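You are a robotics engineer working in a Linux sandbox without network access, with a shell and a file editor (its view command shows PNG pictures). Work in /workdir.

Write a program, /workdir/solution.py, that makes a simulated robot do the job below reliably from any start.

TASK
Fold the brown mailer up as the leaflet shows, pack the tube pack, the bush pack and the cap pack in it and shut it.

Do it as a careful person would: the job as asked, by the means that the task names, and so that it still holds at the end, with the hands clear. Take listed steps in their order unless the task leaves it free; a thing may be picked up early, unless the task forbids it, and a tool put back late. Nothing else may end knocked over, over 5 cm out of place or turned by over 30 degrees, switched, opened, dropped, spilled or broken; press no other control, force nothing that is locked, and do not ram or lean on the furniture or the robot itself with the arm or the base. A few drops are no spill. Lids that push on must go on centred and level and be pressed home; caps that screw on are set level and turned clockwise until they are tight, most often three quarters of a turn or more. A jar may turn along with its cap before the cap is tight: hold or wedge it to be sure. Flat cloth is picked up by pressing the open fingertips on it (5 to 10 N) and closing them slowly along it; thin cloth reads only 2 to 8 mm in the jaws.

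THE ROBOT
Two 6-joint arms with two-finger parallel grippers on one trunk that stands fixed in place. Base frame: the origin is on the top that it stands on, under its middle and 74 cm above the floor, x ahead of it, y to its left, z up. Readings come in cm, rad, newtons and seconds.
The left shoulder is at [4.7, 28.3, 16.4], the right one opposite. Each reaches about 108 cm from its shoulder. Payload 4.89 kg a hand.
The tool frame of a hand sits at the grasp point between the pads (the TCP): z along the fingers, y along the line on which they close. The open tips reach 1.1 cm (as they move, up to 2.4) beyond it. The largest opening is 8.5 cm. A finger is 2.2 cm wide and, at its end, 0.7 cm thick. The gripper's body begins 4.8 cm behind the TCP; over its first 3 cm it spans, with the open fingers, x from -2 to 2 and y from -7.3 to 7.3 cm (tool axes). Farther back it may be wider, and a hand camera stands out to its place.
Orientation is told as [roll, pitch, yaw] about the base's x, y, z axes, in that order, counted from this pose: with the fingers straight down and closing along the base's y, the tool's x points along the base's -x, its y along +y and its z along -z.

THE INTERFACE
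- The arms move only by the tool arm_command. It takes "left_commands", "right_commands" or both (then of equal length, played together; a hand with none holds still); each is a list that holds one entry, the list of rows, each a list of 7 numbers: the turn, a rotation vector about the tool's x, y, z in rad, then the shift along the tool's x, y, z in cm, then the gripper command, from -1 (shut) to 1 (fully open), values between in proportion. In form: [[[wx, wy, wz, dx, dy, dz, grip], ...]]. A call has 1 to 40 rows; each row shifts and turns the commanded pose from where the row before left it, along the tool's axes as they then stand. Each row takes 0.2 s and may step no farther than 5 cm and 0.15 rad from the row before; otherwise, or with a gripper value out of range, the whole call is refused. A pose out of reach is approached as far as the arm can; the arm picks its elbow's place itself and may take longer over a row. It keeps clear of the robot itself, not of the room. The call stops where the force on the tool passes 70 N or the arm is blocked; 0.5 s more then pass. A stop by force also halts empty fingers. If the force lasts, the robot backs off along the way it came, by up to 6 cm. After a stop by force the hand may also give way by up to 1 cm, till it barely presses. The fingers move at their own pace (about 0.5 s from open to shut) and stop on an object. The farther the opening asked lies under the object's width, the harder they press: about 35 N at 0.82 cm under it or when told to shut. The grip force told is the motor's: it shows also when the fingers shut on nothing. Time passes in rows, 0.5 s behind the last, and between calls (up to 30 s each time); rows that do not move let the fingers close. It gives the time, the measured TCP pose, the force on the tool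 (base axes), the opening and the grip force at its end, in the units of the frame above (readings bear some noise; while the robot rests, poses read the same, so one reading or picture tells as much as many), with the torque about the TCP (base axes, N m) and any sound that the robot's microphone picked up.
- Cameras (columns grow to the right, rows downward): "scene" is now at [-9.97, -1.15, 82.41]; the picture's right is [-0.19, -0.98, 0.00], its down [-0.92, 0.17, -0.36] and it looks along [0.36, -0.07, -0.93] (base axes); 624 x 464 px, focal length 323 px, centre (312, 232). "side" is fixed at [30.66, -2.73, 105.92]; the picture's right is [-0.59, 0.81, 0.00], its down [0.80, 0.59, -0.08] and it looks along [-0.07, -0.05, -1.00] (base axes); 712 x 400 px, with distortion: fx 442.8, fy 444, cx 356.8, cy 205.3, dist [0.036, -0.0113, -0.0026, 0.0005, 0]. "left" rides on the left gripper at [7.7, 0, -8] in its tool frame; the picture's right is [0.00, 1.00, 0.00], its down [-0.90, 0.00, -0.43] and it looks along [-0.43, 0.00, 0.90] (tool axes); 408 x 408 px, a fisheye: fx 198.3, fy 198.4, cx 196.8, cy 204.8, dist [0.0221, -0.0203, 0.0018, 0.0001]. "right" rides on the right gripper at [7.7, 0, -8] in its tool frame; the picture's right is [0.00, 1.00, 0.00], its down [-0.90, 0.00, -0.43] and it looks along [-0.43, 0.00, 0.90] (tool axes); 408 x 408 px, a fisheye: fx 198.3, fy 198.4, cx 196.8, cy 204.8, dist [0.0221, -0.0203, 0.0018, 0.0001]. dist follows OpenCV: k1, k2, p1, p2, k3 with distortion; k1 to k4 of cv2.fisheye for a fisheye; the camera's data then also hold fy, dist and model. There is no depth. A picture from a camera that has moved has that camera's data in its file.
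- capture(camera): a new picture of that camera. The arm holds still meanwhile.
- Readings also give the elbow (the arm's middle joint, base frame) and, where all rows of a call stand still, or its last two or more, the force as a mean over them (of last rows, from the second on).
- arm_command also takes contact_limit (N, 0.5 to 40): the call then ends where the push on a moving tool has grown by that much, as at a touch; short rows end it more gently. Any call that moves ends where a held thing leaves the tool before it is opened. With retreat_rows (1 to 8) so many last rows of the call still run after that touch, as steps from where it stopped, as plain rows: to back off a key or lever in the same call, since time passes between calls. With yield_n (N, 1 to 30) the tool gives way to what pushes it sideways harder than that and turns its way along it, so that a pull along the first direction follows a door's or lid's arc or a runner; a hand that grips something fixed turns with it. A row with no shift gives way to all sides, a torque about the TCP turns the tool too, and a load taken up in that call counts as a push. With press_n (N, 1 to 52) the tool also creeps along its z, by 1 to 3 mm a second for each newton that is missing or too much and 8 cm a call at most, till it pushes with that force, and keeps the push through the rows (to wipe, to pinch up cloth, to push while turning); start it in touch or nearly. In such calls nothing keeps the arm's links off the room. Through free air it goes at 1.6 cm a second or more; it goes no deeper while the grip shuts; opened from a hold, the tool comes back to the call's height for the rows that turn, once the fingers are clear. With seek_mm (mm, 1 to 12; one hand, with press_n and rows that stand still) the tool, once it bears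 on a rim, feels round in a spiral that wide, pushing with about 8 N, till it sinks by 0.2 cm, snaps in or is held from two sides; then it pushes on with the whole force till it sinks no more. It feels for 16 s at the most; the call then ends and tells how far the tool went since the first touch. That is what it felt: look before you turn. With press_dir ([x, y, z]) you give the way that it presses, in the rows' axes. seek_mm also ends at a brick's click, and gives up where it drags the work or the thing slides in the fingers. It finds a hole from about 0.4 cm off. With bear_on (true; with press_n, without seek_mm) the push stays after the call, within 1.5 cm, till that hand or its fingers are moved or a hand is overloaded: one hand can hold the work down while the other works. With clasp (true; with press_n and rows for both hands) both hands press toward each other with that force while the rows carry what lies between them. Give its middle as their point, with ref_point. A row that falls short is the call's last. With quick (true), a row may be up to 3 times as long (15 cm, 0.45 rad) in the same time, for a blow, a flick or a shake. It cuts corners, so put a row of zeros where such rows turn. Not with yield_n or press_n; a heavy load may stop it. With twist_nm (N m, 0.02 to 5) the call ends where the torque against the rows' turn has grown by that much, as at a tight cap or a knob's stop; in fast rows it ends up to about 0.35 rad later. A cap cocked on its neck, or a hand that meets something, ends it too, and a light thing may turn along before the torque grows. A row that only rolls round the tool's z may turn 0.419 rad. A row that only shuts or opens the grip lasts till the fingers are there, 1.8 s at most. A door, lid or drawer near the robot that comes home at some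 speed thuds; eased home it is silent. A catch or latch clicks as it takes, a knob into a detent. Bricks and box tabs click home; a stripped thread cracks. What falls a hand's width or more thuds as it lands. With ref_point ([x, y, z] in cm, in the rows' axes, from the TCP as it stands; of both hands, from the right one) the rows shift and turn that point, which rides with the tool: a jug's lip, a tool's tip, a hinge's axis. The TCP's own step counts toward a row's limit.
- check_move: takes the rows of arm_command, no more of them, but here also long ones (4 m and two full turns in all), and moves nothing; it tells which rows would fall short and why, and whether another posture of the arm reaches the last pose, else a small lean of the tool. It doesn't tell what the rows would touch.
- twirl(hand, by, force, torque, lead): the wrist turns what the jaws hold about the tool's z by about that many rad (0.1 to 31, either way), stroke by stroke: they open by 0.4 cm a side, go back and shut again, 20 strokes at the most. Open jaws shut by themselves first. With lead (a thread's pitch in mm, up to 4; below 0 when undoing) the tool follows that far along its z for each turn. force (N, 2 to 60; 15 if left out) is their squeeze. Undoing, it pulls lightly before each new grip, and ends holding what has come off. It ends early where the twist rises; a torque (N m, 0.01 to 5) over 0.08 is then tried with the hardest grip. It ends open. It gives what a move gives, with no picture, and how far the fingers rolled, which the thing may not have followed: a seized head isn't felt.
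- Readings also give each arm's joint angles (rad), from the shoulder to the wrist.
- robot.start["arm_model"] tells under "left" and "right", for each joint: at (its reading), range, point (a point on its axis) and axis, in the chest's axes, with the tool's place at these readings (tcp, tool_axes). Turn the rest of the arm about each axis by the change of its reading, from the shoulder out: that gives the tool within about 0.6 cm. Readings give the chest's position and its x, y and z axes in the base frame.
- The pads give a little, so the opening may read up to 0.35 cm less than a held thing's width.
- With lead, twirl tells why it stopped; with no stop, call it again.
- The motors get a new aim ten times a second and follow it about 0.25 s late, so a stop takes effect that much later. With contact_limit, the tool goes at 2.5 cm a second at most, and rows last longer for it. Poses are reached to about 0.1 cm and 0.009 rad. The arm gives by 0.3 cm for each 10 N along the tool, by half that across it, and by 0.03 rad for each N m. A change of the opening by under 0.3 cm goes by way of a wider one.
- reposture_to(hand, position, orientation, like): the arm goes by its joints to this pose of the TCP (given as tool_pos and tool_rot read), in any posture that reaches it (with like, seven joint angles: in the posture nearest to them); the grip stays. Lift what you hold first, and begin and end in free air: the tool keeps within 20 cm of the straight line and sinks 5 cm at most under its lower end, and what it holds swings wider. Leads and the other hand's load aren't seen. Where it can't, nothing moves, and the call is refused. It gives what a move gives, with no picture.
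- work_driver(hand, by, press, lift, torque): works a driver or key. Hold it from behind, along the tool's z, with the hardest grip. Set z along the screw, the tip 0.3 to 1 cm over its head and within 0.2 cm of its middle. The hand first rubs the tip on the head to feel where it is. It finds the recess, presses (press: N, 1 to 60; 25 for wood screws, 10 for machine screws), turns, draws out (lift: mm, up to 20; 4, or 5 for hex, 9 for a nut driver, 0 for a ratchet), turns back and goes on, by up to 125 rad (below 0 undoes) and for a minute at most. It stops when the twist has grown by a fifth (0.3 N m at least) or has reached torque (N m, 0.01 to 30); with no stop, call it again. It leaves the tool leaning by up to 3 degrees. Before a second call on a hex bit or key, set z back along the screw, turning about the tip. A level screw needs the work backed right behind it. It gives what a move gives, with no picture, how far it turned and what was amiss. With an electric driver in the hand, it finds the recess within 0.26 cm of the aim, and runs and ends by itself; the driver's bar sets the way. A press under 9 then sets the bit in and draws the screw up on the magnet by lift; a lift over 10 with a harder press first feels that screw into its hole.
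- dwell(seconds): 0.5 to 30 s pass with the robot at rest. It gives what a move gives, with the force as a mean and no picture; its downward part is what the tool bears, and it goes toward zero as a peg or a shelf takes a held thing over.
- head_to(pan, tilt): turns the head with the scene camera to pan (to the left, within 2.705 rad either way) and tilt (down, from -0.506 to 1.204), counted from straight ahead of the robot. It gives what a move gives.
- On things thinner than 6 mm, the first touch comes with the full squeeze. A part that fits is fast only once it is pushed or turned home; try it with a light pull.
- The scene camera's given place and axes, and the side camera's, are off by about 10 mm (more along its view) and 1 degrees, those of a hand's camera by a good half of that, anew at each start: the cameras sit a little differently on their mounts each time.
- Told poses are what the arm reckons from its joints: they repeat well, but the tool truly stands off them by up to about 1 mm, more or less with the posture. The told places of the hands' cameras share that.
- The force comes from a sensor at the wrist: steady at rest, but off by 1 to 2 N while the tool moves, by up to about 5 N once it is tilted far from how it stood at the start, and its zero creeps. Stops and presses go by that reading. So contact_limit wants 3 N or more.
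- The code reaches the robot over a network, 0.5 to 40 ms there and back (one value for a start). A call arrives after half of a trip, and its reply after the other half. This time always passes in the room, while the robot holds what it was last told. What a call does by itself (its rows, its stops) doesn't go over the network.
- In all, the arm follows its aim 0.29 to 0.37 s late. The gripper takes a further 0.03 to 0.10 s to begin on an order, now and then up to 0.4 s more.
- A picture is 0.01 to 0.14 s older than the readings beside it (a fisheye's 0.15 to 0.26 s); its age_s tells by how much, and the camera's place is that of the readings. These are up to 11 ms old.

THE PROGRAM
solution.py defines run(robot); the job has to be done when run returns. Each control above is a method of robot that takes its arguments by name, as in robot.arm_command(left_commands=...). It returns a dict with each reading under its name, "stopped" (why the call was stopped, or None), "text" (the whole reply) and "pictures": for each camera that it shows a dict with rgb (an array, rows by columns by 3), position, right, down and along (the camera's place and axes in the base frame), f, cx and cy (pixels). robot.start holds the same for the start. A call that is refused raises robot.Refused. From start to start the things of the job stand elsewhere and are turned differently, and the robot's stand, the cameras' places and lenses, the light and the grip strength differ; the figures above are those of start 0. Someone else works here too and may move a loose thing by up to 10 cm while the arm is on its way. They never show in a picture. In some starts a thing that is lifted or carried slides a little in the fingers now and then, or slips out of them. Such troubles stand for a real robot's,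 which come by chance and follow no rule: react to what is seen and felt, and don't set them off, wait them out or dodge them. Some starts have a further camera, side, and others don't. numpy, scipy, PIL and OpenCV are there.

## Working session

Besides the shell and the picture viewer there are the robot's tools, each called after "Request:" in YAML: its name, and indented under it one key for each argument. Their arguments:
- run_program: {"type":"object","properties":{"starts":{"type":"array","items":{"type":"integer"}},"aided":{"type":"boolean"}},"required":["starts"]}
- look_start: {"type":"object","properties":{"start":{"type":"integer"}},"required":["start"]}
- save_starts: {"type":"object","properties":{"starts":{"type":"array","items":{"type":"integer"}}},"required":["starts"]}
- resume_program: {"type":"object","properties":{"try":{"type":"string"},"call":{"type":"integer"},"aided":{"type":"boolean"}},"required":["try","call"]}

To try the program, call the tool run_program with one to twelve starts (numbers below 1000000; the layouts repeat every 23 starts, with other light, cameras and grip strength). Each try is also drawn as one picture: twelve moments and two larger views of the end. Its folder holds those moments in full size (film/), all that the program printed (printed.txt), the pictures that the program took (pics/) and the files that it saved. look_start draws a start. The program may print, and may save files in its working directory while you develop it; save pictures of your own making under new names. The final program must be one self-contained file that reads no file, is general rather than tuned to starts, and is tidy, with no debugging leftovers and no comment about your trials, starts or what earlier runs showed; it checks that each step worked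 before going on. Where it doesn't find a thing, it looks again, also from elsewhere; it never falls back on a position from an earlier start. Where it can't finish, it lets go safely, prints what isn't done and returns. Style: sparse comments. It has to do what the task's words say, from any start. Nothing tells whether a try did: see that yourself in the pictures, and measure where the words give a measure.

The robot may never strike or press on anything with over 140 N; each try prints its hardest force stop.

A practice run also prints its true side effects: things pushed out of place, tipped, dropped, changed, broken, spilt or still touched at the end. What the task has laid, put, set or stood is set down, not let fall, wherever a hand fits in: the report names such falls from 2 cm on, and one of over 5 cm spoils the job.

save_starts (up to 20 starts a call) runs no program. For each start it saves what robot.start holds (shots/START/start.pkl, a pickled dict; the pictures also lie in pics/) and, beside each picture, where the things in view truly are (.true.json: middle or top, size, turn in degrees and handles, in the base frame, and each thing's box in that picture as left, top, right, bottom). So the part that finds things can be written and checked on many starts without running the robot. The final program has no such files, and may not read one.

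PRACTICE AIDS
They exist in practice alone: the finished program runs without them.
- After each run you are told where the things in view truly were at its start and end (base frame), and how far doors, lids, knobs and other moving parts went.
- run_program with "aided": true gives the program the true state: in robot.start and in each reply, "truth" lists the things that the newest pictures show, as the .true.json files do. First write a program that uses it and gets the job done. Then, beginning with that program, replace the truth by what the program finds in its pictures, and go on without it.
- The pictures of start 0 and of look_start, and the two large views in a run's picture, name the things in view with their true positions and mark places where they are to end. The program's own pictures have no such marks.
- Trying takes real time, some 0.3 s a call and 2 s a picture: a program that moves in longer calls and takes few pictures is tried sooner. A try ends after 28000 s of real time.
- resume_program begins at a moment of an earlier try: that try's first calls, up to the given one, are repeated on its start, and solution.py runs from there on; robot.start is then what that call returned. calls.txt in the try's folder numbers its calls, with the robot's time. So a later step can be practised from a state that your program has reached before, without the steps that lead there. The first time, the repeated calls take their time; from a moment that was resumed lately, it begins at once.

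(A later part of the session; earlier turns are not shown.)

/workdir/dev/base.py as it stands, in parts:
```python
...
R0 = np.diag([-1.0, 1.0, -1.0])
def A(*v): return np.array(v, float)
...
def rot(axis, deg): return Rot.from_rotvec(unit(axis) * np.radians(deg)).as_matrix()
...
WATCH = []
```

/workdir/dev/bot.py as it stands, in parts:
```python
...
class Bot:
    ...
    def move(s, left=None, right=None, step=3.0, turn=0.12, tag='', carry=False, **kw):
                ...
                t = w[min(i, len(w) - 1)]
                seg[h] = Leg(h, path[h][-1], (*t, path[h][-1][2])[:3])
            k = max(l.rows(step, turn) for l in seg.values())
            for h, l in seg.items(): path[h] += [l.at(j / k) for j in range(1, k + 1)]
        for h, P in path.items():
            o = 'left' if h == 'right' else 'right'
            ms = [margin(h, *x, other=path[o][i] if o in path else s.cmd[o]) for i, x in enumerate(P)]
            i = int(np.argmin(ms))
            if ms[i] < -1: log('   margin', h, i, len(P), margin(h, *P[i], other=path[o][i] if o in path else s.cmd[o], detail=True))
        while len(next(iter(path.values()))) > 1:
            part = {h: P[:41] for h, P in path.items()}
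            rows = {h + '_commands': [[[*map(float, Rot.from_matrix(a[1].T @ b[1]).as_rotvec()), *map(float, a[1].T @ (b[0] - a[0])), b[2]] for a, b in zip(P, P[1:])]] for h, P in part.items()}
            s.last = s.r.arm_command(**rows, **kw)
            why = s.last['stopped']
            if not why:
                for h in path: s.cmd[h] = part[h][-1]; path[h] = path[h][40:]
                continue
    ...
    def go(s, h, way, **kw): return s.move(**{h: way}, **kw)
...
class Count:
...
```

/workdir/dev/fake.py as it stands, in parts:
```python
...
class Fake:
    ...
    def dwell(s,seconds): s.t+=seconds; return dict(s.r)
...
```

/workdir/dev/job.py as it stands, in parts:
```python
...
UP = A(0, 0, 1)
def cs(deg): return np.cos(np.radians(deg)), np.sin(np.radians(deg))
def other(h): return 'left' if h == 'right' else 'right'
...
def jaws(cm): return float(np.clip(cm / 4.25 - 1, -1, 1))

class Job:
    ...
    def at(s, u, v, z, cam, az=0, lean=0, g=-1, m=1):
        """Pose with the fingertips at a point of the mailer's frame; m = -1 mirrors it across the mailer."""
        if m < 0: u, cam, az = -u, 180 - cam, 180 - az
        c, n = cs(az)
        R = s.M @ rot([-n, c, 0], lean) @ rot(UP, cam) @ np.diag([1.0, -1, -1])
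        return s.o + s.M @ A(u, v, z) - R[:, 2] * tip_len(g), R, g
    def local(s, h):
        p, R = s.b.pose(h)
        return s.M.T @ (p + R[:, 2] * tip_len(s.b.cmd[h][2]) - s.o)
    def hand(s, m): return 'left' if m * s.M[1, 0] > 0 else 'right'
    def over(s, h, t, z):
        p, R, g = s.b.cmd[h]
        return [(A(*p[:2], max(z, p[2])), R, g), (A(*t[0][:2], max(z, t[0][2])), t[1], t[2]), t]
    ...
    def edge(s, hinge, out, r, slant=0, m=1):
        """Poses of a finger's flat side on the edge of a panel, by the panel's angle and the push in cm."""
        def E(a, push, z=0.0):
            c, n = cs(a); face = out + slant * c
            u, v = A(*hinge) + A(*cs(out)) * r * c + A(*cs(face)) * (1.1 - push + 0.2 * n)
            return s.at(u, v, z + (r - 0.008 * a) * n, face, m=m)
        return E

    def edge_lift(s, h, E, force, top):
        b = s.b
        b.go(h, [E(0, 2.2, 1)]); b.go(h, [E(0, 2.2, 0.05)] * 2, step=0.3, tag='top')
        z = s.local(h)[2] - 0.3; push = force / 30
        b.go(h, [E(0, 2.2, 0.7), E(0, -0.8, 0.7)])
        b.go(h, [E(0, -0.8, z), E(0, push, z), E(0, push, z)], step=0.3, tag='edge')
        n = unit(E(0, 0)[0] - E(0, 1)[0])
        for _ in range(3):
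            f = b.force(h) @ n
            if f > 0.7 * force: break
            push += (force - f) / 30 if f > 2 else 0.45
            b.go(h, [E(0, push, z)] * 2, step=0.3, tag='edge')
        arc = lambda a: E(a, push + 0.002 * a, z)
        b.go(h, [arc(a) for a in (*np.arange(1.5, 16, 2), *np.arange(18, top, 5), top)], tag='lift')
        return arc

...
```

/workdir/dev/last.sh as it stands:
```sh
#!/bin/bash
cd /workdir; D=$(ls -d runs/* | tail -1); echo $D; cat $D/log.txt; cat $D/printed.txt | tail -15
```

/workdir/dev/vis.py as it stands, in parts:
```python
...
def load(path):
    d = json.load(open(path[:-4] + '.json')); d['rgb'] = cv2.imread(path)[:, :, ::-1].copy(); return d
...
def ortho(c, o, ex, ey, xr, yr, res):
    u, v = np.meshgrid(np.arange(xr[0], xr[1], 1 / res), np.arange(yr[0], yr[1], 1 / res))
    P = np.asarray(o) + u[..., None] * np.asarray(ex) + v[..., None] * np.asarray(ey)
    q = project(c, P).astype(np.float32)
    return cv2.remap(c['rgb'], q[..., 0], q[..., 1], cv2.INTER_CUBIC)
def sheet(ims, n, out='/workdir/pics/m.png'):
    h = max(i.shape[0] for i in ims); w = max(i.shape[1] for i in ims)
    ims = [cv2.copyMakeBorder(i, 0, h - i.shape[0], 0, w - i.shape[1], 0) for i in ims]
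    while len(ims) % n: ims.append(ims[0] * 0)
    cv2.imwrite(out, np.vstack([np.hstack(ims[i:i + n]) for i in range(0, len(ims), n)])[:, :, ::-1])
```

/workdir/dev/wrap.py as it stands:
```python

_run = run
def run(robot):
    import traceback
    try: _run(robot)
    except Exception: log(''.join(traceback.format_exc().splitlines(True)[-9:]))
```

```bash
cd /workdir/dev; cat > e2.py <<'EOF'
def run(robot):
    j = s = Job(Count(robot)); b = j.b; WATCH[:] = ['rO','rT','rI']
    if 'FAKE' in globals():
        s.o, s.M = A(26.5, 0.1, 0), rot(UP, 89); b.move(left=[(A(14,26,26.5), R0, -1)], right=[s.at(-5,-8.3,9,180,g=1)])
    w, h = 'left', 'right'
    H = lambda z, u=13: s.at(u, -2, z, 200, 200, 25)
    E = s.edge((16.83, 0), 0, 6.87)
    b.move(**{h: s.over(h, H(1.2), 22), w: s.over(w, E(0, 2.2, 1.2), 28)}, step=5, turn=0.145)
    b.go(h, [H(-0.5)] * 2, step=0.3, tag='hold')
    arc = s.edge_lift(w, E, 9, 45)
    b.go(w, [arc(a) for a in range(50, 91, 5)], tag='90')
    b.go(w, [s.at(24, 0, 5, 0), s.at(25, 0, 1, 0)], tag='back')
    b.go(h, [H(3), H(3, 3), H(1.2, 3)]); b.go(h, [H(-0.4, 3)] * 2, step=0.3)
    def Q(a, r=4.5):
        c, n = cs(a)
        if a < 90: return s.at(16.83 + 1.1 + 6.87 * c + 0.15 * n, 0, max(0.5, 6.87 * n - 2.3), 0)
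        return s.at(16.83 + 0.9 + r * c + 0.15 * n, 0, 0.15 + r * n - 0.15 * c, 0)
    b.go(w, [Q(a) for a in range(30, 121, 10)] + [Q(120)], tag='120')
    for a in (135, 150, 165, 175): b.go(w, [Q(a - 7), Q(a), Q(a)], step=0.5, tag=str(a))
    b.go(w, [Q(a) for a in range(170, 39, -10)] + [Q(40)], tag='back')
EOF
./mk.sh base.py kin.py bot.py job.py e2.py wrap.py; python3 fake.py 10
```

```text
start 10 time 41
```

Request:
resume_program:
  try: "030_start10"
  call: 21
  aided: true

```text
start 10: the program ran to its end; ended at 102 s after 17 calls; force stops 0; side effects: mailer is still touched; picture: runs/031_start10/film.png
truly, at the start (base frame, cm): brown mailer middle [15.6, -1.0, 0.2], turned 70.0 degrees; tube pack middle [0.4, -27.2, 0.9], turned 123.0 degrees; brown mailer inside top [15.2, -0.9, 0.3], turned 70.0 degrees; bush pack middle [20.8, 31.3, 0.9], turned -6.0 degrees; cap pack middle [0.2, 29.1, 0.9], turned 9.0 degrees; brown mailer right front ear middle [28.4, 7.7, 0.2], turned to -0.0 degrees (shut 90.0, open 0.0); brown mailer front wall middle [24.2, -4.2, 0.2], turned to 0.0 degrees (shut 90.0, open 0.0); brown mailer right outer wall middle [20.3, 11.7, 0.2], turned to -0.0 degrees (shut 90.0, open 0.0); brown mailer right wall top middle [21.6, 15.1, 0.2], turned to 0.0 degrees (shut 90.0, open 0.0); brown mailer right inner wall middle [22.8, 18.4, 0.2], turned to 0.0 degrees (shut 90.0, open 0.0); brown mailer left front ear middle [19.7, -16.0, 0.2], turned to -0.0 degrees (shut 90.0, open 0.0); brown mailer right back ear middle [11.5, 14.0, 0.2], turned to 0.0 degrees (shut 90.0, open 0.0)
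truly, at the end (base frame, cm): brown mailer middle [26.6, 0.1, 0.2], turned 89.0 degrees; tube pack middle [0.4, -27.2, 0.9], turned 123.0 degrees; brown mailer inside top [26.2, 0.1, 0.3], turned 89.0 degrees; bush pack middle [20.8, 31.3, 0.9], turned -6.0 degrees; cap pack middle [0.2, 29.1, 0.9], turned 9.0 degrees; brown mailer right inner wall middle [26.7, 17.3, 3.4], turned to 87.3 degrees (shut 90.0, open 0.0); brown mailer front wall middle [34.7, 0.0, 2.5], turned to 46.1 degrees (shut 90.0, open 0.0); brown mailer right wall top middle [26.7, 17.3, 0.2], turned to 8.3 degrees (shut 90.0, open 0.0); brown mailer back wall middle [19.4, 0.2, 3.1], turned to 66.4 degrees (shut 90.0, open 0.0); brown mailer right outer wall middle [26.7, 13.7, 0.2], turned to 0.0 degrees (shut 90.0, open 0.0); brown mailer right front ear middle [34.8, 12.7, 2.4], turned to 0.0 degrees (shut 90.0, open 0.0); brown mailer right back ear middle [19.6, 12.8, 3.0], turned to 0.1 degrees (shut 90.0, open 0.0); brown mailer lid middle [15.8, 0.2, 11.4], turned to -0.0 degrees (shut 90.0, open 0.0); brown mailer left front ear middle [34.5, -12.6, 2.4], turned to -0.0 degrees (shut 90.0, open 0.0); brown mailer left outer wall middle [26.5, -13.5, 0.2], turned to 0.1 degrees (shut 90.0, open 0.0); brown mailer right lid wing middle [15.9, 11.8, 11.4], turned to 0.7 degrees (shut 90.0, open 0.0)
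truly, parts that move: brown mailer right front ear turns from 90 (shut) to 0 (open) degrees: -0 at the start, -0 to -0 on the way, 0 at the end; brown mailer front wall turns from 90 (shut) to 0 (open) degrees: 0 at the start, -17.5 to 90.1 on the way, 46.1 at the end; brown mailer right outer wall turns from 90 (shut) to 0 (open) degrees: -0 at the start, -0 to 2.1 on the way, 0 at the end; brown mailer right wall top turns from 90 (shut) to 0 (open) degrees: 0 at the start, 0 to 23.4 on the way, 8.3 at the end; brown mailer right inner wall turns from 90 (shut) to 0 (open) degrees: 0 at the start, -0.3 to 154.7 on the way, 87.3 at the end; brown mailer left front ear turns from 90 (shut) to 0 (open) degrees: -0 at the start, -0 to -0 on the way, -0 at the end; brown mailer right back ear turns from 90 (shut) to 0 (open) degrees: 0 at the start, 0 to 0.2 on the way, 0.1 at the end; brown mailer back wall turns from 90 (shut) to 0 (open) degrees: 0 at the start, -1.2 to 137.3 on the way, 66.4 at the end
```

```bash
cd /workdir/dev; ./last.sh | cut -c1-200
```

```text
runs/031_start10
#1  l e[-0.    0.    0.01] z3.61 op0.00 r e[-0.04 -0.01  0.05] z3.43 op0.00 FL 0.0 -0.2 0.9 FR -0.2 -0.6 0.7  [26.5, 0.1, 0.2] y89.0 t0 FW=46 BW=66 ?
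#2 hold r e[-0.01  0.02  1.16] z2.84 op0.00 SHORT r0 FL 0.0 -0.3 0.6 FR -5.7 -6.3 31.4  [26.5, 0.1, 0.2] y89.0 t0 FW=46 BW=66 ?
#3  l e[-0.    0.   -0.01] z3.39 op0.00 FL 0.1 0.2 0.5 FR -5.8 -6.1 31.0  [26.5, 0.1, 0.2] y89.0 t0 FW=46 BW=66 ?
#4 top l e[-0.01 -0.02  0.22] z2.67 op0.00 FL -3.4 1.5 7.2 FR -5.5 -5.9 31.3  [26.5, 0.1, 0.2] y89.0 t0 FW=46 BW=66 ?
#5  l e[-0.01 -0.03 -0.06] z3.04 op0.00 FL 0.0 -0.2 -0.1 FR -5.4 -5.8 31.6  [26.5, 0.1, 0.2] y89.0 t0 FW=46 BW=66 ?
#6 edge l e[0.04 0.35 0.02] z2.39 op0.00 FL -0.3 12.1 2.4 FR -5.3 -5.6 31.3  [26.5, 0.1, 0.2] y89.0 t0 FW=46 BW=66 ?
#7 lift l e[0.04 0.31 0.22] z7.19 op0.00 FL -1.5 10.9 8.4 FR -5.0 -6.1 31.1  [26.5, 0.1, 0.2] y89.0 t0 FW=46 BW=66 rT=10 rI=38 ?
#8 90 l e[0.1  0.02 0.24] z8.76 op0.00 FL -0.1 0.4 7.6 FR -4.9 -6.0 31.0  [26.6, 0.1, 0.2] y89.0 t0 FW=46 BW=66 rT=4 rI=96 ?
#9 back l e[-0.05  0.08  0.01] z3.41 op0.00 FL 0.2 0.2 0.4 FR -5.2 -5.6 31.3  [26.6, 0.1, 0.2] y89.0 t0 FW=46 BW=66 rT=2 rI=46 ?
#10  r e[-0.09  0.02  0.01] z3.39 op0.00 FL 0.3 0.1 -0.2 FR 0.6 -0.8 0.3  [26.5, 0.1, 0.2] y89.0 t0 FW=46 BW=66 rI=46 ?
#11  r e[-0.08  0.01  1.07] z2.85 op0.00 SHORT r0 FL 0.6 0.3 0.2 FR -6.7 -4.4 32.2  [26.6, 0.1, 0.2] y89.0 t0 FW=46 BW=66 rI=46 ?
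#12 120 l e[0.01 0.03 0.01] z6.53 op0.00 FL 0.5 1.3 0.6 FR -5.7 -4.1 32.2  [26.6, 0.1, 0.2] y89.0 t0 FW=46 BW=66 rO=2 rT=11 rI=118 ?
#13 135 l e[-0.01  0.05  0.06] z5.90 op0.00 FL 0.6 1.5 0.9 FR -6.0 -4.2 32.1  [26.6, 0.1, 0.2] y89.0 t0 FW=46 BW=66 rO=2 rT=10 rI=132 ?
#14 150 l e[-0.03  0.05  0.  ] z4.93 op0.00 FL 0.4 1.1 1.4 FR -5.8 -4.6 31.8  [26.6, 0.1, 0.2] y89.0 t0 FW=46 BW=66 rT=10 rI=146 ?
#15 165 l e[0.02 0.01 0.05] z3.91 op0.00 FL 0.8 1.5 2.0 FR -6.0 -4.4 31.7  [26.6, 0.1, 0.2] y89.0 t0 FW=46 BW=66 rT=13 rI=155 ?
#16 175 l e[0.06 0.02 0.05] z3.14 op0.00 FL 0.0 -0.9 2.5 FR -5.7 -4.1 31.6  [26.6, 0.1, 0.2] y89.0 t0 FW=46 BW=66 rT=23 rI=154 ?
#17 back l e[-0.01  0.   -0.03] z4.49 op0.00 FL 0.8 0.0 0.3 FR -5.5 -4.3 31.1  [26.6, 0.1, 0.2] y89.0 t0 FW=46 BW=66 rT=8 rI=87 ?
```

```bash
cd /workdir/dev; cat > /tmp/a.py <<'EOF'
exec(open('/workdir/dev/vis.py').read())
import json
T=json.load(open('/workdir/shots/0/pics/000_scene.true.json'))['things']
for t in T[:30]:
    if 'right' in t['name'] or 'wall' not in t['name']: print({k:v for k,v in t.items() if k not in('box',)})
EOF
python3 /tmp/a.py | cut -c1-260; ls /workdir/runs/*/pics | head -60; ls /workdir/runs/031_start10/film
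```

```text
{'name': 'brown mailer', 'centre': [27.7, -2.8, 0.2], 'size': [20.6, 11.8, 0.3], 'yaw': 96.0, 'tilt': 0, 'foot_top_z': [0.0, 0.3]}
{'name': 'tube pack', 'centre': [18.3, -35.0, 0.9], 'size': [13.5, 3.4, 1.7], 'yaw': 138.0, 'tilt': 0, 'foot_top_z': [0.0, 1.7]}
{'name': 'brown mailer inside', 'top': [27.3, -2.9, 0.3], 'size': [16.2, 9.1], 'yaw': 96.0}
{'name': 'bush pack', 'centre': [11.9, 20.2, 0.9], 'size': [7.0, 4.2, 1.7], 'yaw': 90.0, 'tilt': 0, 'foot_top_z': [0.0, 1.7]}
{'name': 'cap pack', 'centre': [3.0, 26.4, 0.9], 'size': [6.6, 4.2, 1.7], 'yaw': 66.0, 'tilt': 0, 'foot_top_z': [0.0, 1.7]}
{'name': 'brown mailer right front ear', 'centre': [35.5, 10.6, 0.2], 'handles': [[34.9, 12.6, 0.2]], 'moves': 'turns', 'axis': [1.0, 0.1, 0.0], 'pivot': [35.9, 8.0, 0.2], 'now': -0.0, 'shut_open': [90.0, 0.0]}
{'name': 'brown mailer right inner wall', 'centre': [25.7, 17.8, 0.2], 'handles': [[25.5, 20.2, 0.2]], 'moves': 'turns', 'axis': [1.0, 0.1, 0.0], 'pivot': [26.0, 14.6, 0.2], 'now': 0.0, 'shut_open': [90.0, 0.0]}
{'name': 'brown mailer right wall top', 'centre': [26.1, 14.3, 0.2], 'moves': 'turns', 'axis': [1.0, 0.1, 0.0], 'pivot': [26.1, 13.9, 0.2], 'now': 0.0, 'shut_open': [90.0, 0.0]}
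{'name': 'brown mailer right outer wall', 'centre': [26.4, 10.7, 0.2], 'moves': 'turns', 'axis': [1.0, 0.1, 0.0], 'pivot': [26.7, 7.5, 0.2], 'now': -0.0, 'shut_open': [90.0, 0.0]}
{'name': 'brown mailer left front ear', 'centre': [37.9, -14.5, 0.2], 'handles': [[37.8, -16.6, 0.2]], 'moves': 'turns', 'axis': [-1.0, -0.1, 0.0], 'pivot': [37.9, -11.9, 0.2], 'now': -0.0, 'shut_open': [90.0, 0.0]}
{'name': 'brown mailer right back ear', 'centre': [17.5, 8.9, 0.2], 'handles': [[17.7, 10.9, 0.2]], 'moves': 'turns', 'axis': [1.0, 0.1, 0.0], 'pivot': [17.6, 6.2, 0.2], 'now': 0.0, 'shut_open': [90.0, 0.0]}
/workdir/runs/003_start20/pics:
000_left.json
000_left.png
000_right.json
000_right.png
000_scene.json
000_scene.png
000_side.json
000_side.png
004_left.json
004_left.png

/workdir/runs/004_start20/pics:
000_left.json
000_left.png
000_right.json
000_right.png
000_scene.json
000_scene.png
000_side.json
000_side.png
004_left.json
004_left.png
006_left.json
006_left.png
008_left.json
008_left.png
011_left.json
011_left.png
013_left.json
013_left.png
015_left.json
015_left.png
018_left.json
018_left.png
020_left.json
020_left.png
022_left.json
022_left.png
025_left.json
025_left.png
027_left.json
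027_left.png
029_left.json
029_left.png
031_left.json
031_left.png

/workdir/runs/005_start20/pics:
000_left.json
000_left.png
000_right.json
000_right.png
000_scene.json
000_scene.png
000_side.json
000_side.png
004_right.json
004_right.png
006_right.json
00_19s.png
01_27s.png
02_33s.png
03_49s.png
04_54s.png
05_61s.png
06_70s.png
07_75s.png
08_81s.png
09_94s.png
10_102s.png
11_102s.png
```

```bash
cd /workdir/dev; cat > /tmp/a.py <<'EOF'
exec(open('/workdir/dev/vis.py').read())
import glob
o=np.array([20.6,0,0.3])
T=json.load(open('/workdir/shots/20/pics/000_scene.true.json'))['things'][0]; print(T)
fs=sorted(glob.glob('/workdir/runs/004_start20/pics/*left.png'))
for f in fs:
    c=load(f); print(f[-12:], np.round(c['position'],1), np.round(c['along'],2))
EOF
python3 /tmp/a.py | cut -c1-200
```

```text
{'name': 'brown mailer', 'centre': [14.5, 8.3, 0.2], 'size': [20.6, 11.8, 0.3], 'yaw': -81.0, 'tilt': 0, 'foot_top_z': [0.0, 0.3], 'box': [247, 230, 317, 277]}
000_left.png [41.7 26.7 31.7] [ 0.43 -0.   -0.9 ]
004_left.png [38.8 15.3 29.2] [ 0.81 -0.05 -0.59]
006_left.png [52.  29.6 29. ] [ 0.8  -0.07 -0.59]
008_left.png [51.3 19.5 28.8] [ 0.81 -0.06 -0.58]
011_left.png [50.6  9.5 28.9] [ 0.8  -0.05 -0.59]
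013_left.png [49.9 -0.4 28.9] [ 0.81 -0.05 -0.59]
015_left.png [46.7 29.9 21.5] [ 0.81 -0.06 -0.58]
018_left.png [46.  19.9 21.6] [ 0.8  -0.05 -0.59]
020_left.png [45.4  9.8 21.7] [ 0.8  -0.05 -0.59]
022_left.png [44.5 -0.1 21.6] [ 0.81 -0.06 -0.59]
025_left.png [42.1 30.3 15.1] [ 0.81 -0.06 -0.58]
027_left.png [41.4 20.1 15.2] [ 0.8  -0.05 -0.59]
029_left.png [40.6 10.2 15.1] [ 0.81 -0.05 -0.59]
031_left.png [39.9  0.3 15.2] [ 0.81 -0.05 -0.59]
```

```bash
cd /workdir/dev; cat > /tmp/a.py <<'EOF'
exec(open('/workdir/dev/vis.py').read())
import glob,os
best=[]
for f in sorted(glob.glob('/workdir/runs/*/pics/*.png')):
    c=load(f); p=np.array(c['position']); a=np.array(c['along'])
    if p[2]<26 and a[2]<-0.85: print(f[14:], np.round(p,1), np.round(a,2))
EOF
python3 /tmp/a.py | cut -c1-200 | head -40
```

```text
005_start20/pics/006_right.png [16.6 -5.5 16. ] [ 0.02 -0.01 -1.  ]
005_start20/pics/008_right.png [ 17.7 -11.3  16.1] [-0. -0. -1.]
005_start20/pics/011_right.png [25.5 -3.1 16. ] [-0.  0. -1.]
005_start20/pics/013_right.png [35.1 -0.6 16. ] [-0. -0. -1.]
005_start20/pics/015_right.png [38.2 12.1 16. ] [-0. -0. -1.]
005_start20/pics/018_right.png [41.5  4.5 16. ] [-0. -0. -1.]
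005_start20/pics/020_right.png [14.2 -3.2 21. ] [-0.  0. -1.]
005_start20/pics/022_right.png [14.2 -3.2 21. ] [-0.  0. -1.]
006_start20/pics/009_right.png [38.2 12.2 17. ] [-0. -0. -1.]
006_start20/pics/011_right.png [41.4  4.5 17. ] [-0. -0. -1.]
006_start20/pics/013_right.png [35.2 -0.5 17.1] [-0.  0. -1.]
006_start20/pics/016_right.png [25.4 -3.1 17. ] [ 0. -0. -1.]
006_start20/pics/018_right.png [16.8 -5.6 17.4] [-0. -0. -1.]
006_start20/pics/020_right.png [16.8 -5.6 17.4] [-0.  0. -1.]
006_start20/pics/022_right.png [16.8 -5.6 17.4] [-0.  0. -1.]
007_start22/pics/013_right.png [39.5 -8.3 10.4] [-0.06  0.43 -0.9 ]
007_start22/pics/027_right.png [38.1 -8.5 13.6] [-0.06  0.43 -0.9 ]
007_start22/pics/035_right.png [32.8 -9.2 13.8] [-0.06  0.42 -0.9 ]
007_start22/pics/038_right.png [39.9 -8.4 13.7] [-0.06  0.43 -0.9 ]
009_start22/pics/027_right.png [35.4  6.6 13.4] [ 0.06 -0.43 -0.9 ]
009_start22/pics/032_right.png [30.4  6.  13.4] [ 0.06 -0.43 -0.9 ]
009_start22/pics/035_right.png [37.7  6.9 13.4] [ 0.06 -0.43 -0.9 ]
010_start22/pics/009_right.png [30.3  5.9 16.1] [ 0.06 -0.43 -0.9 ]
010_start22/pics/013_right.png [35.3  6.6 15.3] [ 0.06 -0.43 -0.9 ]
011_start22/pics/024_right.png [32.6  7.2 16.2] [ 0.08 -0.43 -0.9 ]
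011_start22/pics/026_right.png [38.6  8.1 16.3] [ 0.06 -0.43 -0.9 ]
```

```bash
cd /workdir/dev; cat > /tmp/a.py <<'EOF'
exec(open('/workdir/dev/vis.py').read())
y=np.radians(-81); ex=np.array([np.cos(y),np.sin(y),0]); ey=np.array([-np.sin(y),np.cos(y),0])
ims=[]
for n in ('008','006'):
    c=load(f'/workdir/runs/005_start20/pics/{n}_right.png')
    im=ortho(c,[14.5,8.3,0.3],ex,ey,(7,26),(-9,9),30)
    im=cv2.convertScaleAbs(im,alpha=1.6,beta=-20)
    for k in range(8,26,2): cv2.line(im,((k-7)*30,0),((k-7)*30,8),(255,255,0)); cv2.putText(im,str(k),((k-7)*30-8,22),0,0.4,(255,255,0))
    for k in range(-8,9,2): cv2.line(im,(0,(k+9)*30),(8,(k+9)*30),(255,255,0)); cv2.putText(im,str(k),(10,(k+9)*30+4),0,0.4,(255,255,0))
    ims.append(im)
sheet(ims,2)
EOF
python3 /tmp/a.py
```

```text
(no output)
```

View /workdir/pics/m.png

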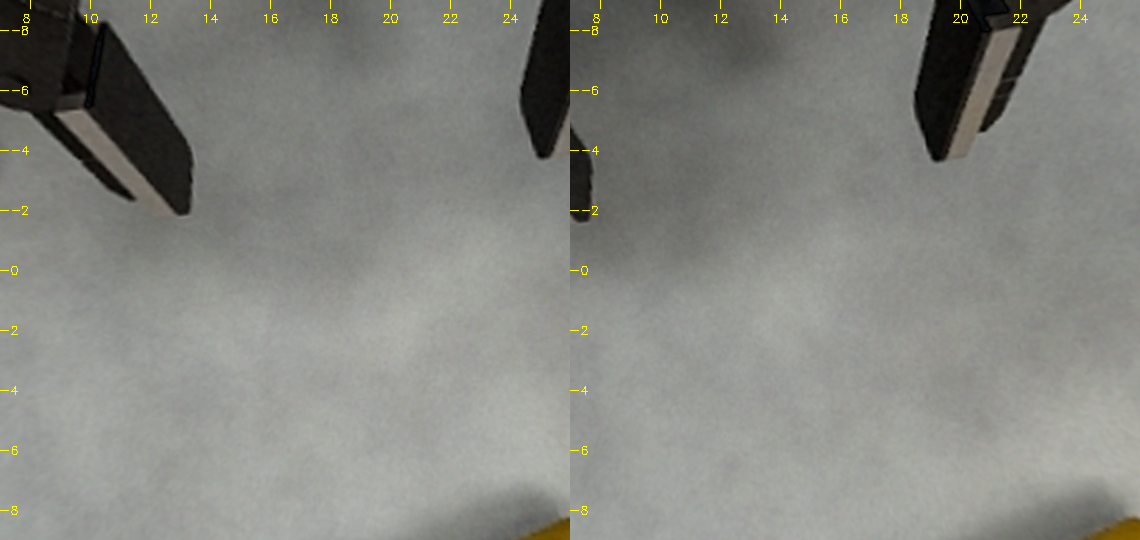

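```bash
cd /workdir/dev; cat > /tmp/a.py <<'EOF'
exec(open('/workdir/dev/vis.py').read())
y=np.radians(-81); ex=np.array([np.cos(y),np.sin(y),0]); ey=np.array([-np.sin(y),np.cos(y),0])
ims=[]
for n in ('018','022'):
    c=load(f'/workdir/runs/006_start20/pics/{n}_right.png')
    im=ortho(c,[14.5,8.3,0.3],ex,ey,(7,26),(-9,9),30)
    im=cv2.convertScaleAbs(im,alpha=1.6,beta=-20)
    for k in range(8,26,2): cv2.line(im,((k-7)*30,0),((k-7)*30,8),(255,255,0)); cv2.putText(im,str(k),((k-7)*30-8,22),0,0.4,(255,255,0))
    for k in range(-8,9,2): cv2.line(im,(0,(k+9)*30),(8,(k+9)*30),(255,255,0)); cv2.putText(im,str(k),(10,(k+9)*30+4),0,0.4,(255,255,0))
    ims.append(im)
sheet(ims,2)
EOF
python3 /tmp/a.py
```

```text
(no output)
```

View /workdir/pics/m.png

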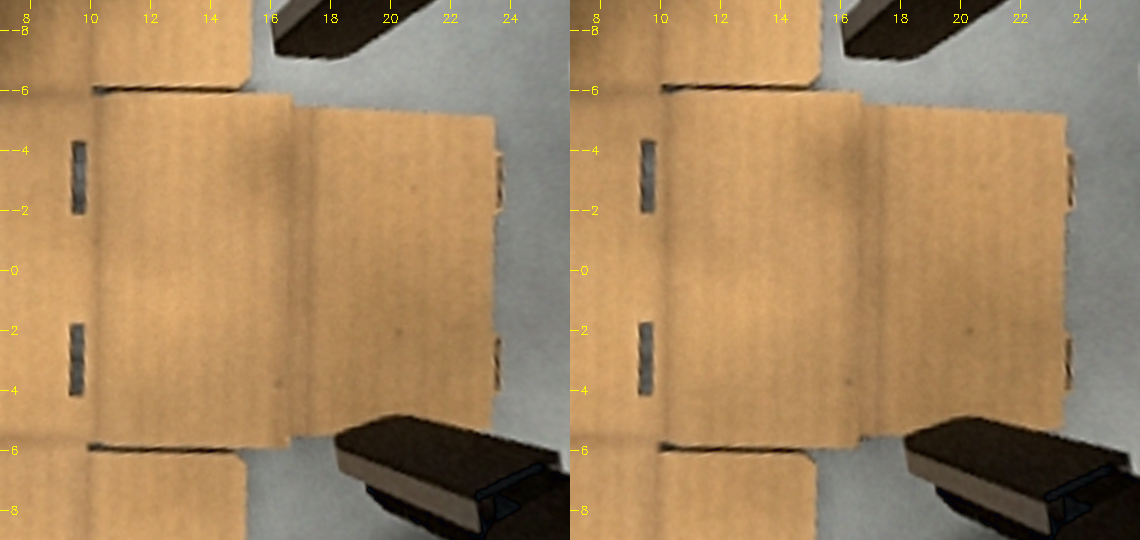

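```bash
cd /workdir/dev; cat > steps.py <<'EOF'

class Job(Job):
    def hold_flap(s, m, also=None):
        """The hand on side m pins the flat side flap with two fingertips."""
        h = s.hand(m); H = lambda z: s.at(16.3, 0, z, 270, g=0.6, m=m)
        ways = {h: s.over(h, H(1.2), 16)}
        if also: ways[other(h)] = s.over(other(h), also, 16)
        s.b.move(**ways, step=5, turn=0.145)
        s.b.go(h, [H(-0.9)] * 2, step=0.3, tag='hold')
        return [H(0.3), s.at(16.3, 0, 0.8, 270, g=0.75, m=m), s.at(16.3, 0, 12, 270, g=0.75, m=m)]

    def front_push(s, a, m):
        c, n = cs(a)
        if a < 90: return s.at(3, -6.6 - 6.4 * c - 0.15 * n, max(0.5, 6.5 * n - 1.8), 0, m=m)
        return s.at(3, -6.4 - 5 * c - 0.15 * n, 0.15 + 5 * n - 0.15 * c, 0, m=m)

    def front_set(s, m, top=148):
        b = s.b; w = s.hand(m); Q = lambda a: s.front_push(a, m)
        b.go(w, [Q(a) for a in np.arange(40, top, 10)] + [Q(top + 4)] * 2, tag='over')
        b.r.dwell(seconds=5)
        b.go(w, [Q(a) for a in np.arange(top, 59, -12)] + [Q(60)] * 2, tag='back')

    def front_ear(s, m):
        b = s.b; w = s.hand(m)
        def P(e, gap, z=3.3, r=3.6):
            c, n = cs(e)
            return s.at(11.1 + r * c + 0.15 * n, -5.9 + r * n - 0.15 * c - 0.7 * (e < 90) - gap / 2, z, 0, g=jaws(gap), m=m)
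        J = lambda gap: s.at(7.8, -6.2 + max(gap, 0.6) / 2, 3.3, 0, g=jaws(gap), m=m)
        b.go(w, [P(-70, 4.4, 9), P(-50, 4.4), *[P(e, 4.4) for e in range(-30, 121, 15)]], step=2, tag='ear')
        b.go(w, [J(3.4), J(2.6), J(1.8), J(1.2), J(0), J(0)], tag='squeeze')
        b.go(w, [J(2), J(3.4), P(120, 4.4), P(95, 4.4), P(75, 4.4), P(75, 4.4, 9)], step=2, tag='off')

    def back_ear(s, m, wall=66):
        b = s.b; w = s.hand(m)
        def P(e, up=0, r=4, h=1.8):
            c, n = cs(e); cb, nb = cs(np.interp(e, [0, 30, 90, 160], [wall, wall + 10, wall + 4, wall - 11]))
            cam = np.interp(e, [20, 110], [0, -90]); az = np.interp(e, [20, 110, 160], [0, -30, -50])
            k, l = cs(90 - e - cam); t = 0.15 + 1.1 * abs(k) + 0.65 * abs(l)
            d = r * n - t * c * 1.0
            return s.at(10 + r * c + t * n, 5.9 + h * cb - r * n * nb + t * c, max(1.2, h * nb + r * n * cb - 0.2) + up, cam, az, 22, m=m)
        start = s.at(19, 11, 2.5, 0, 0, 10, m=m)
        b.go(w, [s.at(19, 0, 12, 0, m=m), s.at(19, 8, 6, 0, m=m), start, s.at(14, 11, 1.8, 0, 0, 22, m=m)], step=4, tag='behind')
        b.go(w, [P(e) for e in range(-15, 91, 15)], step=2, tag='90')
        b.go(w, [P(e) for e in range(100, 161, 15)] + [P(165)] * 2, step=2, tag='160')
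        b.r.dwell(seconds=2)
        b.go(w, [P(e) for e in range(150, 74, -15)] + [P(75, 8)], step=2, tag='off')

    def side_creases(s, m):
        b = s.b; w = s.hand(m)
        E = s.edge((16.83, 0), 0, 6.87, m=m)
        b.go(w, s.over(w, E(0, 2.2, 1.2), 10), step=5, turn=0.145)
        arc = s.edge_lift(w, E, 13, 88)
        def Q(a, r=4.8):
            c, n = cs(a)
            return s.at(18.2 + r * c + 0.15 * n, 0, 0.15 + r * n - 0.15 * c, 0, m=m)
        b.go(w, [s.at(19.5, 0, 6, 0, m=m)] + [Q(a) for a in range(90, 146, 11)] + [Q(150)] * 2, step=2, tag='over')
        E = s.edge((10.33, 0), 0, 7.33, m=m)
        b.go(w, [Q(130), Q(110), Q(90), s.at(20.5, 0, 4, 0, m=m), E(0, -1.5, 1)], step=2, tag='back')
        z = s.ground
        b.go(w, [E(0, -0.8, z + 0.7), E(0, -0.8, z), E(0, 0.3, z), E(0, 0.3, z)], step=0.3, tag='edge')
        b.go(w, [E(a, 0.3 + 0.002 * a, z) for a in (*np.arange(1.5, 16, 2), *np.arange(18, 46, 5))], tag='lift')
        b.go(w, [E(a, 0.3 + 0.002 * a, z) for a in np.arange(48, 89, 5)], tag='lift')
        b.go(w, [E(88, -2), E(88, -7), E(88, -7, 5)], tag='off')

    def hold_lid(s, m, wall):
        b = s.b; h = s.hand(m)
        def L(a, r, g):
            c, n = cs(a)
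            return s.at(4, 5.9 + r * c, 0.15 + r * n, 0, 90, min(12, 90 - a), g=g, m=m)
        b.go(h, s.over(h, L(wall, 27, 1), 28), step=5, turn=0.145)
        b.go(h, [L(wall, 21, 1), L(wall, 21, 0), L(wall, 21, -1), L(wall, 21, -1)], step=2, tag='pinch')
        b.go(h, [L(a, 21, -1) for a in np.arange(wall, 88, 5)] + [L(88, 21, -1), L(88, 20.8, -1), L(88, 20.8, -1)], step=2, tag='upright')
        return [L(88, 21, 0), L(88, 21, 1), L(88, 27, 1)]

    def roll(s, m):
        b = s.b; w = s.hand(m)
        def P(u, z, lean, gap):
            c, n = cs(lean); half = max(gap, 1) / 2
            return s.at(u - half * c, -0.5, z + half * n, 270, 0, lean, g=jaws(gap), m=m)
        b.go(w, s.over(w, P(17.5, 12, 0, 8.5), 14), step=5, turn=0.145)
        b.go(w, [P(17.5, 4.2, 0, 8.5), P(15, 4.4, 0, 8.5), P(13, 5, 0, 8.5), P(10.7, 5.6, 0, 8.5)], step=1.5, tag='up')
        b.go(w, [P(10.6, 5.6, 35, 8.5), P(10.6, 5.6, 35, 7.4), P(10.6, 5.6, 35, 6.3), P(10.6, 5.6, 35, 5.3)], tag='lean')
        b.go(w, [P(10.55, 5.2, 15, 4.9), P(10.55, 4.8, 0, 4.2)], step=1, turn=0.08, tag='down')
        b.go(w, [P(10.5, 4.3, 0, 3.7), P(10.5, 3.8, 0, 3.1), P(10.5, 3.5, 0, 2.5), P(10.5, 3.2, 0, 2)], step=0.3, tag='down')
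        b.go(w, [P(10.5, 3, 0, 1.5), P(10.5, 3, 0, 1.1), P(10.5, 3, 0, 1.1)], step=0.3, tag='in')
        b.go(w, [P(10.5, 3, 0, 0)] * 3, tag='squeeze')
        b.go(w, [P(10.5, 2.2, 0, 0)] * 2, step=0.2, tag='push')
EOF
python3 - <<'EOF'
import re
s=open('/workdir/dev/job.py').read()
s=s.replace("z = s.local(h)[2] - 0.3; push","z = s.ground = s.local(h)[2] - 0.3; push")
open('/workdir/dev/job.py','w').write(s)
EOF
cat > e3.py <<'EOF'
def run(robot):
    j = s = Job(Count(robot)); b = j.b; WATCH[:] = ['FW','BW']
    if 'FAKE' in globals():
        s.o, s.M = A(26.5, 0.1, 0), rot(UP, 89); b.move(left=[(A(14,26,26.5), R0, -1)], right=[s.at(-5,-8.3,9,180,g=1)])
    m = -1
    off = s.hold_flap(-m, s.front_push(15, m))
    s.front_set(m); s.front_ear(m); s.back_ear(m)
    if 'FAKE' not in globals(): return
    b.go(s.hand(-m), off); m = 1
    off = s.hold_flap(-m, s.at(13, -12, 10, 0, m=m))
    s.front_ear(m); s.back_ear(m); s.side_creases(m)
    b.go(s.hand(-m), off)
    off = s.hold_lid(-m, 60); s.roll(m)
    b.go(s.hand(-m), off); m = -1
    s.side_creases(m); s.roll(m)
EOF
./mk.sh base.py kin.py bot.py job.py steps.py e3.py wrap.py; python3 fake.py 10 | cut -c1-220
```

```text
   margin right 10 11 {'lim': -1.5, 'sing': 18.4, 'wrist': -5.7, 'hand': 3.4, 'fore': 10.5, 'post': 12.2, 'table': 7.7, 'other': 24.8}
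      after #9 off r e[0. 0. 0.] z11.07 op4.4
   margin right 0 19 {'lim': -1.5, 'sing': 18.4, 'wrist': -5.7, 'hand': 3.4, 'fore': 10.5, 'post': 12.2, 'table': 7.7, 'other': 24.8}
      after #10 behind r e[0. 0. 0.] z4.03 op0
   margin left 10 11 {'lim': -1.4, 'sing': 18.2, 'wrist': -5.6, 'hand': 2.9, 'fore': 10.7, 'post': 13.1, 'table': 7.7, 'other': 24.8}
      after #20 off l e[ 0. -0.  0.] z11.07 op
   margin left 0 19 {'lim': -1.4, 'sing': 18.2, 'wrist': -5.6, 'hand': 2.9, 'fore': 10.7, 'post': 13.1, 'table': 7.7, 'other': 24.8}
      after #21 behind l e[-0. -0.  0.] z4.03 
start 10 time 178
```

```bash
cd /workdir/dev; sed -i 's/ + \[P(75, 8)\], step=2/ + [s.at(12.8, -0.5, 10, -60, 0, 5, m=m)], step=2/' steps.py; ./mk.sh base.py kin.py bot.py job.py steps.py e3.py wrap.py; python3 fake.py 10 | cut -c1-220
```

```text
   margin right 10 11 {'lim': -1.5, 'sing': 18.4, 'wrist': -5.7, 'hand': 3.4, 'fore': 10.5, 'post': 12.2, 'table': 7.7, 'other': 24.8}
      after #9 off r e[0. 0. 0.] z11.07 op4.4
   margin right 0 19 {'lim': -1.5, 'sing': 18.4, 'wrist': -5.7, 'hand': 3.4, 'fore': 10.5, 'post': 12.2, 'table': 7.7, 'other': 24.8}
      after #10 behind r e[0. 0. 0.] z4.03 op0
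   margin left 10 11 {'lim': -1.4, 'sing': 18.2, 'wrist': -5.6, 'hand': 2.9, 'fore': 10.7, 'post': 13.1, 'table': 7.7, 'other': 24.8}
      after #20 off l e[ 0. -0.  0.] z11.07 op
   margin left 0 19 {'lim': -1.4, 'sing': 18.2, 'wrist': -5.6, 'hand': 2.9, 'fore': 10.7, 'post': 13.1, 'table': 7.7, 'other': 24.8}
      after #21 behind l e[-0. -0.  0.] z4.03 
start 10 time 179
```

Request:
resume_program:
  try: "030_start10"
  call: 21
  aided: true

```text
start 10: the program ran to its end; ended at 97 s after 9 calls; force stops 0; side effects: mailer right side is still touched; mailer right inner is still touched; picture: runs/032_start10/film.png
truly, at the start (base frame, cm): brown mailer middle [15.6, -1.0, 0.2], turned 70.0 degrees; tube pack middle [0.4, -27.2, 0.9], turned 123.0 degrees; brown mailer inside top [15.2, -0.9, 0.3], turned 70.0 degrees; bush pack middle [20.8, 31.3, 0.9], turned -6.0 degrees; cap pack middle [0.2, 29.1, 0.9], turned 9.0 degrees; brown mailer right front ear middle [28.4, 7.7, 0.2], turned to -0.0 degrees (shut 90.0, open 0.0); brown mailer front wall middle [24.2, -4.2, 0.2], turned to 0.0 degrees (shut 90.0, open 0.0); brown mailer right outer wall middle [20.3, 11.7, 0.2], turned to -0.0 degrees (shut 90.0, open 0.0); brown mailer right wall top middle [21.6, 15.1, 0.2], turned to 0.0 degrees (shut 90.0, open 0.0); brown mailer right inner wall middle [22.8, 18.4, 0.2], turned to 0.0 degrees (shut 90.0, open 0.0); brown mailer left front ear middle [19.7, -16.0, 0.2], turned to -0.0 degrees (shut 90.0, open 0.0); brown mailer right back ear middle [11.5, 14.0, 0.2], turned to 0.0 degrees (shut 90.0, open 0.0)
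truly, at the end (base frame, cm): brown mailer middle [25.3, 0.5, 0.2], turned 85.0 degrees; tube pack middle [0.4, -27.2, 0.9], turned 123.0 degrees; brown mailer inside top [24.9, 0.5, 0.3], turned 85.0 degrees; bush pack middle [20.8, 31.3, 0.9], turned -6.0 degrees; cap pack middle [0.2, 29.1, 0.9], turned 9.0 degrees; brown mailer right wall top middle [26.7, 17.6, 0.1], turned to -0.5 degrees (shut 90.0, open 0.0); brown mailer right outer wall middle [26.4, 14.0, 0.2], turned to 0.1 degrees (shut 90.0, open 0.0); brown mailer right inner wall middle [27.0, 21.1, 0.1], turned to 0.6 degrees (shut 90.0, open 0.0); brown mailer right front ear middle [32.9, 12.5, 3.2], turned to -8.0 degrees (shut 90.0, open 0.0); brown mailer left back ear middle [17.1, -11.5, 3.0], turned to 0.0 degrees (shut 90.0, open 0.0); brown mailer right back ear middle [19.2, 13.6, 3.0], turned to 0.1 degrees (shut 90.0, open 0.0); brown mailer left inner wall middle [23.6, -20.2, 0.3], turned to 1.2 degrees (shut 90.0, open 0.0); brown mailer left wall top middle [23.9, -16.7, 0.2], turned to 1.2 degrees (shut 90.0, open 0.0); brown mailer left lid wing middle [13.5, -10.2, 11.5], turned to 0.2 degrees (shut 90.0, open 0.0); brown mailer left outer wall middle [24.2, -13.1, 0.2], turned to -0.4 degrees (shut 90.0, open 0.0); brown mailer right lid wing middle [15.5, 12.9, 11.4], turned to 0.7 degrees (shut 90.0, open 0.0)
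truly, parts that move: brown mailer right front ear turns from 90 (shut) to 0 (open) degrees: -0 at the start, -21.1 to -0 on the way, -8 at the end; brown mailer front wall turns from 90 (shut) to 0 (open) degrees: 0 at the start, 0 to 143.9 on the way, 83.8 at the end; brown mailer right outer wall turns from 90 (shut) to 0 (open) degrees: -0 at the start, -0 to 0.6 on the way, 0.1 at the end; brown mailer right wall top turns from 90 (shut) to 0 (open) degrees: 0 at the start, -0.5 to 0 on the way, -0.5 at the end; brown mailer right inner wall turns from 90 (shut) to 0 (open) degrees: 0 at the start, 0 to 0.6 on the way, 0.6 at the end; brown mailer left front ear turns from 90 (shut) to 0 (open) degrees: -0 at the start, -16.5 to 10.5 on the way, 10.5 at the end; brown mailer right back ear turns from 90 (shut) to 0 (open) degrees: 0 at the start, 0 to 0.1 on the way, 0.1 at the end; brown mailer left outer wall turns from 90 (shut) to 0 (open) degrees: 0.1 at the start, -2.7 to 0.1 on the way, -0.4 at the end
```

```bash
cd /workdir/dev; ./last.sh | cut -c1-200
```

```text
runs/032_start10
#1  l e[-0.    0.07 -0.07] z2.71 op6.83 r e[-0.01  0.07  0.07] z2.97 op0.00 FL 0.8 -0.3 0.2 FR 0.6 -0.5 0.6  [26.5, 0.1, 0.2] y89.0 t0 FW=46 BW=66 ?
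#2 hold l e[-0.01 -0.02  1.11] z1.79 op7.11 SHORT r0 FL -8.8 2.1 37.3 FR 1.0 -0.3 0.7  [26.5, 0.1, 0.2] y89.0 t0 FW=46 BW=66 ?
#3 over r e[0.39 0.1  0.65] z5.68 op0.00 SHORT r1 FL -8.5 2.2 37.3 FR 10.1 -3.7 14.4  [26.5, 0.1, 0.2] y89.0 t0 FW=142 BW=66 lFE=-7 rFE=-15 ?
#5 back r e[0.   0.1  0.05] z6.28 op0.00 FL -8.2 1.9 37.7 FR 0.4 -0.3 0.2  [26.5, 0.1, 0.2] y89.0 t0 FW=84 BW=66 lFE=-4 rFE=-8 ?
#6 ear r e[-0.02  0.05  0.02] z5.39 op4.52 FL -4.9 6.3 35.2 FR 3.1 -2.5 1.9  [25.4, 0.5, 0.3] y86.0 t1 FW=120 lFE=7 rFE=-8 lO=-3 ?BW
#7 squeeze r e[-0.06  0.16  0.06] z5.76 op0.00 FL -4.9 6.5 35.2 FR 0.9 -0.3 0.5  [25.4, 0.5, 0.2] y86.0 t0 FW=90 lFE=7 rFE=-8 ?BW
#8 off r e[-0.11  0.04  0.06] z11.13 op4.39 FL -4.1 6.0 34.7 FR 0.7 -0.5 -0.1  [25.3, 0.5, 0.2] y85.0 t0 FW=84 lFE=10 rFE=-8 ?BW
   margin right 10 11 {'lim': -1.5, 'sing': 18.4, 'wrist': -5.7, 'hand': 3.4, 'fore': 10.5, 'post': 12.2, 'table': 7.7, 'other': 24.8}
#9 behind r e[ 0.88 -4.25  2.01] z6.04 op0.00 SHORT r15 FL -4.3 6.7 34.3 FR 0.4 -1.1 0.9  [25.3, 0.5, 0.2] y85.0 t0 rFE=-8 ?FW,BW
    b.go(w, [s.at(19, 0, 12, 0, m=m), s.at(19, 8, 6, 0, m=m), start, s.at(14, 11, 1.8, 0, 0, 22, m=m)], step=4, tag='behind')
    ~~~~^^^^^^^^^^^^^^^^^^^^^^^^^^^^^^^^^^^^^^^^^^^^^^^^^^^^^^^^^^^^^^^^^^^^^^^^^^^^^^^^^^^^^^^^^^^^^^^^^^^^^^^^^^^^^^^^^^^^^
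  File "solution.py", line 163, in go
    def go(s, h, way, **kw): return s.move(**{h: way}, **kw)
                                    ~~~~~~^^^^^^^^^^^^^^^^^^
  File "solution.py", line 160, in move
    if any(np.linalg.norm(s.pose(h)[0] - s.cmd[h][0]) > 1.5 for h in ways) and not kw.get('press_n'): raise RuntimeError('short')
                                                                                                      ^^^^^^^^^^^^^^^^^^^^^^^^^^^
RuntimeError: short
```

```bash
cd /workdir/dev; python3 - <<'EOF'
s=open('steps.py').read()
a=s.index('    def front_ear'); b=s.index('    def side_creases')
s=s[:a]+'''    def front_ear(s, m, top=152):
        b = s.b; w = s.hand(m)
        def P(e, gap, z=2.8, r=4.2, dv=0):
            c, n = cs(e)
            return s.at(10 + r * c, -5.9 + r * n + dv, z, e + turn, g=jaws(gap), m=m)
        turn = 0 if s.M[1, 0] > 0 else 180
        b.go(w, s.over(w, P(0, 5, 8.5, dv=-1), 9) + [P(0, 5, dv=-1), P(0, 2.5, dv=-0.5), P(0, 0.5), P(0, 0.5)], step=4, turn=0.145, tag='pinch')
        b.go(w, [P(e, 0.5) for e in np.arange(8, 91, 8)], turn=0.145, tag='90')
        b.go(w, [P(e, 0.5) for e in np.arange(96, top + 1, 8)], turn=0.145, tag='top')
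        b.r.dwell(seconds=4)
        b.go(w, [P(e, 0.5) for e in np.arange(top, 87, -8)] + [P(88, 2), P(88, 2), P(88, 2, 9)], turn=0.145, tag='off')

    def back_ear(s, m, top=130):
        b = s.b; w = s.hand(m)
        def P(e, r=4.2, up=0):
            c, n = cs(e); gap = np.interp(e, [0, 90, 130], [8.5, 4.5, 2.5])
            v = 6.05 - r * n + np.interp(e, [60, 110], [0, 0.4])
            return s.at(11.1 + r * c + 0.15 * n, v - gap / 2, np.interp(e, [30, 90], [1.1, 1.8]) + up, 0, np.interp(e, [80, 130], [0, -50]), 12, g=jaws(gap), m=m)
        S = lambda u, v, z: s.at(u, v - 4.25, z, 0, 0, 12, g=1, m=m)
        b.go(w, s.over(w, S(17.5, 7, 9), 12) + [S(17.3, 10, 5), S(15.3, 10, 1.1)], step=4, turn=0.145, tag='behind')
        b.go(w, [P(e) for e in range(0, 46, 15)], step=1.5, tag='45')
        b.go(w, [P(e) for e in range(60, 91, 15)], step=1.5, tag='90')
        b.go(w, [P(e) for e in range(100, top + 1, 15)] + [P(top)], step=2, tag='top')
        b.r.dwell(seconds=3)
        b.go(w, [P(e) for e in range(top - 15, 59, -18)] + [s.at(16, -0.5, 3, 0, g=jaws(4), m=m), s.at(16, -1.5, 10, 0, g=jaws(4), m=m)], step=2, tag='off')

'''+s[b:]
s=s.replace('top=148','top=156')
open('steps.py','w').write(s)
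EOF
cat > e3.py <<'EOF'
def run(robot):
    j = s = Job(Count(robot)); b = j.b; WATCH[:] = ['FW','BW']
    if 'FAKE' in globals():
        s.o, s.M = A(26.5, 0.1, 0), rot(UP, 89); b.move(left=[(A(14,26,26.5), R0, -1)], right=[s.at(-5,-8.3,9,180,g=1)])
    m = -1
    off = s.hold_flap(-m, s.front_push(15, m))
    s.front_set(m); s.back_ear(m); s.front_ear(m)
    if 'FAKE' not in globals(): return
    b.go(s.hand(-m), off); m = 1
    off = s.hold_flap(-m, s.at(13, -12, 10, 0, m=m))
    s.back_ear(m); s.front_ear(m); s.side_creases(m)
    b.go(s.hand(-m), off)
    off = s.hold_lid(-m, 60); s.roll(m)
    b.go(s.hand(-m), off); m = -1
    s.side_creases(m); s.roll(m)
EOF
sed -i "s/log('   margin', h,/log('   margin', tag, h,/" bot.py; sed -i "s/    if str(a\[0\]).startswith('   margin').*//" fake.py
./mk.sh base.py kin.py bot.py job.py steps.py e3.py wrap.py; python3 fake.py 10 | cut -c1-220
```

```text
start 10 time 191
```

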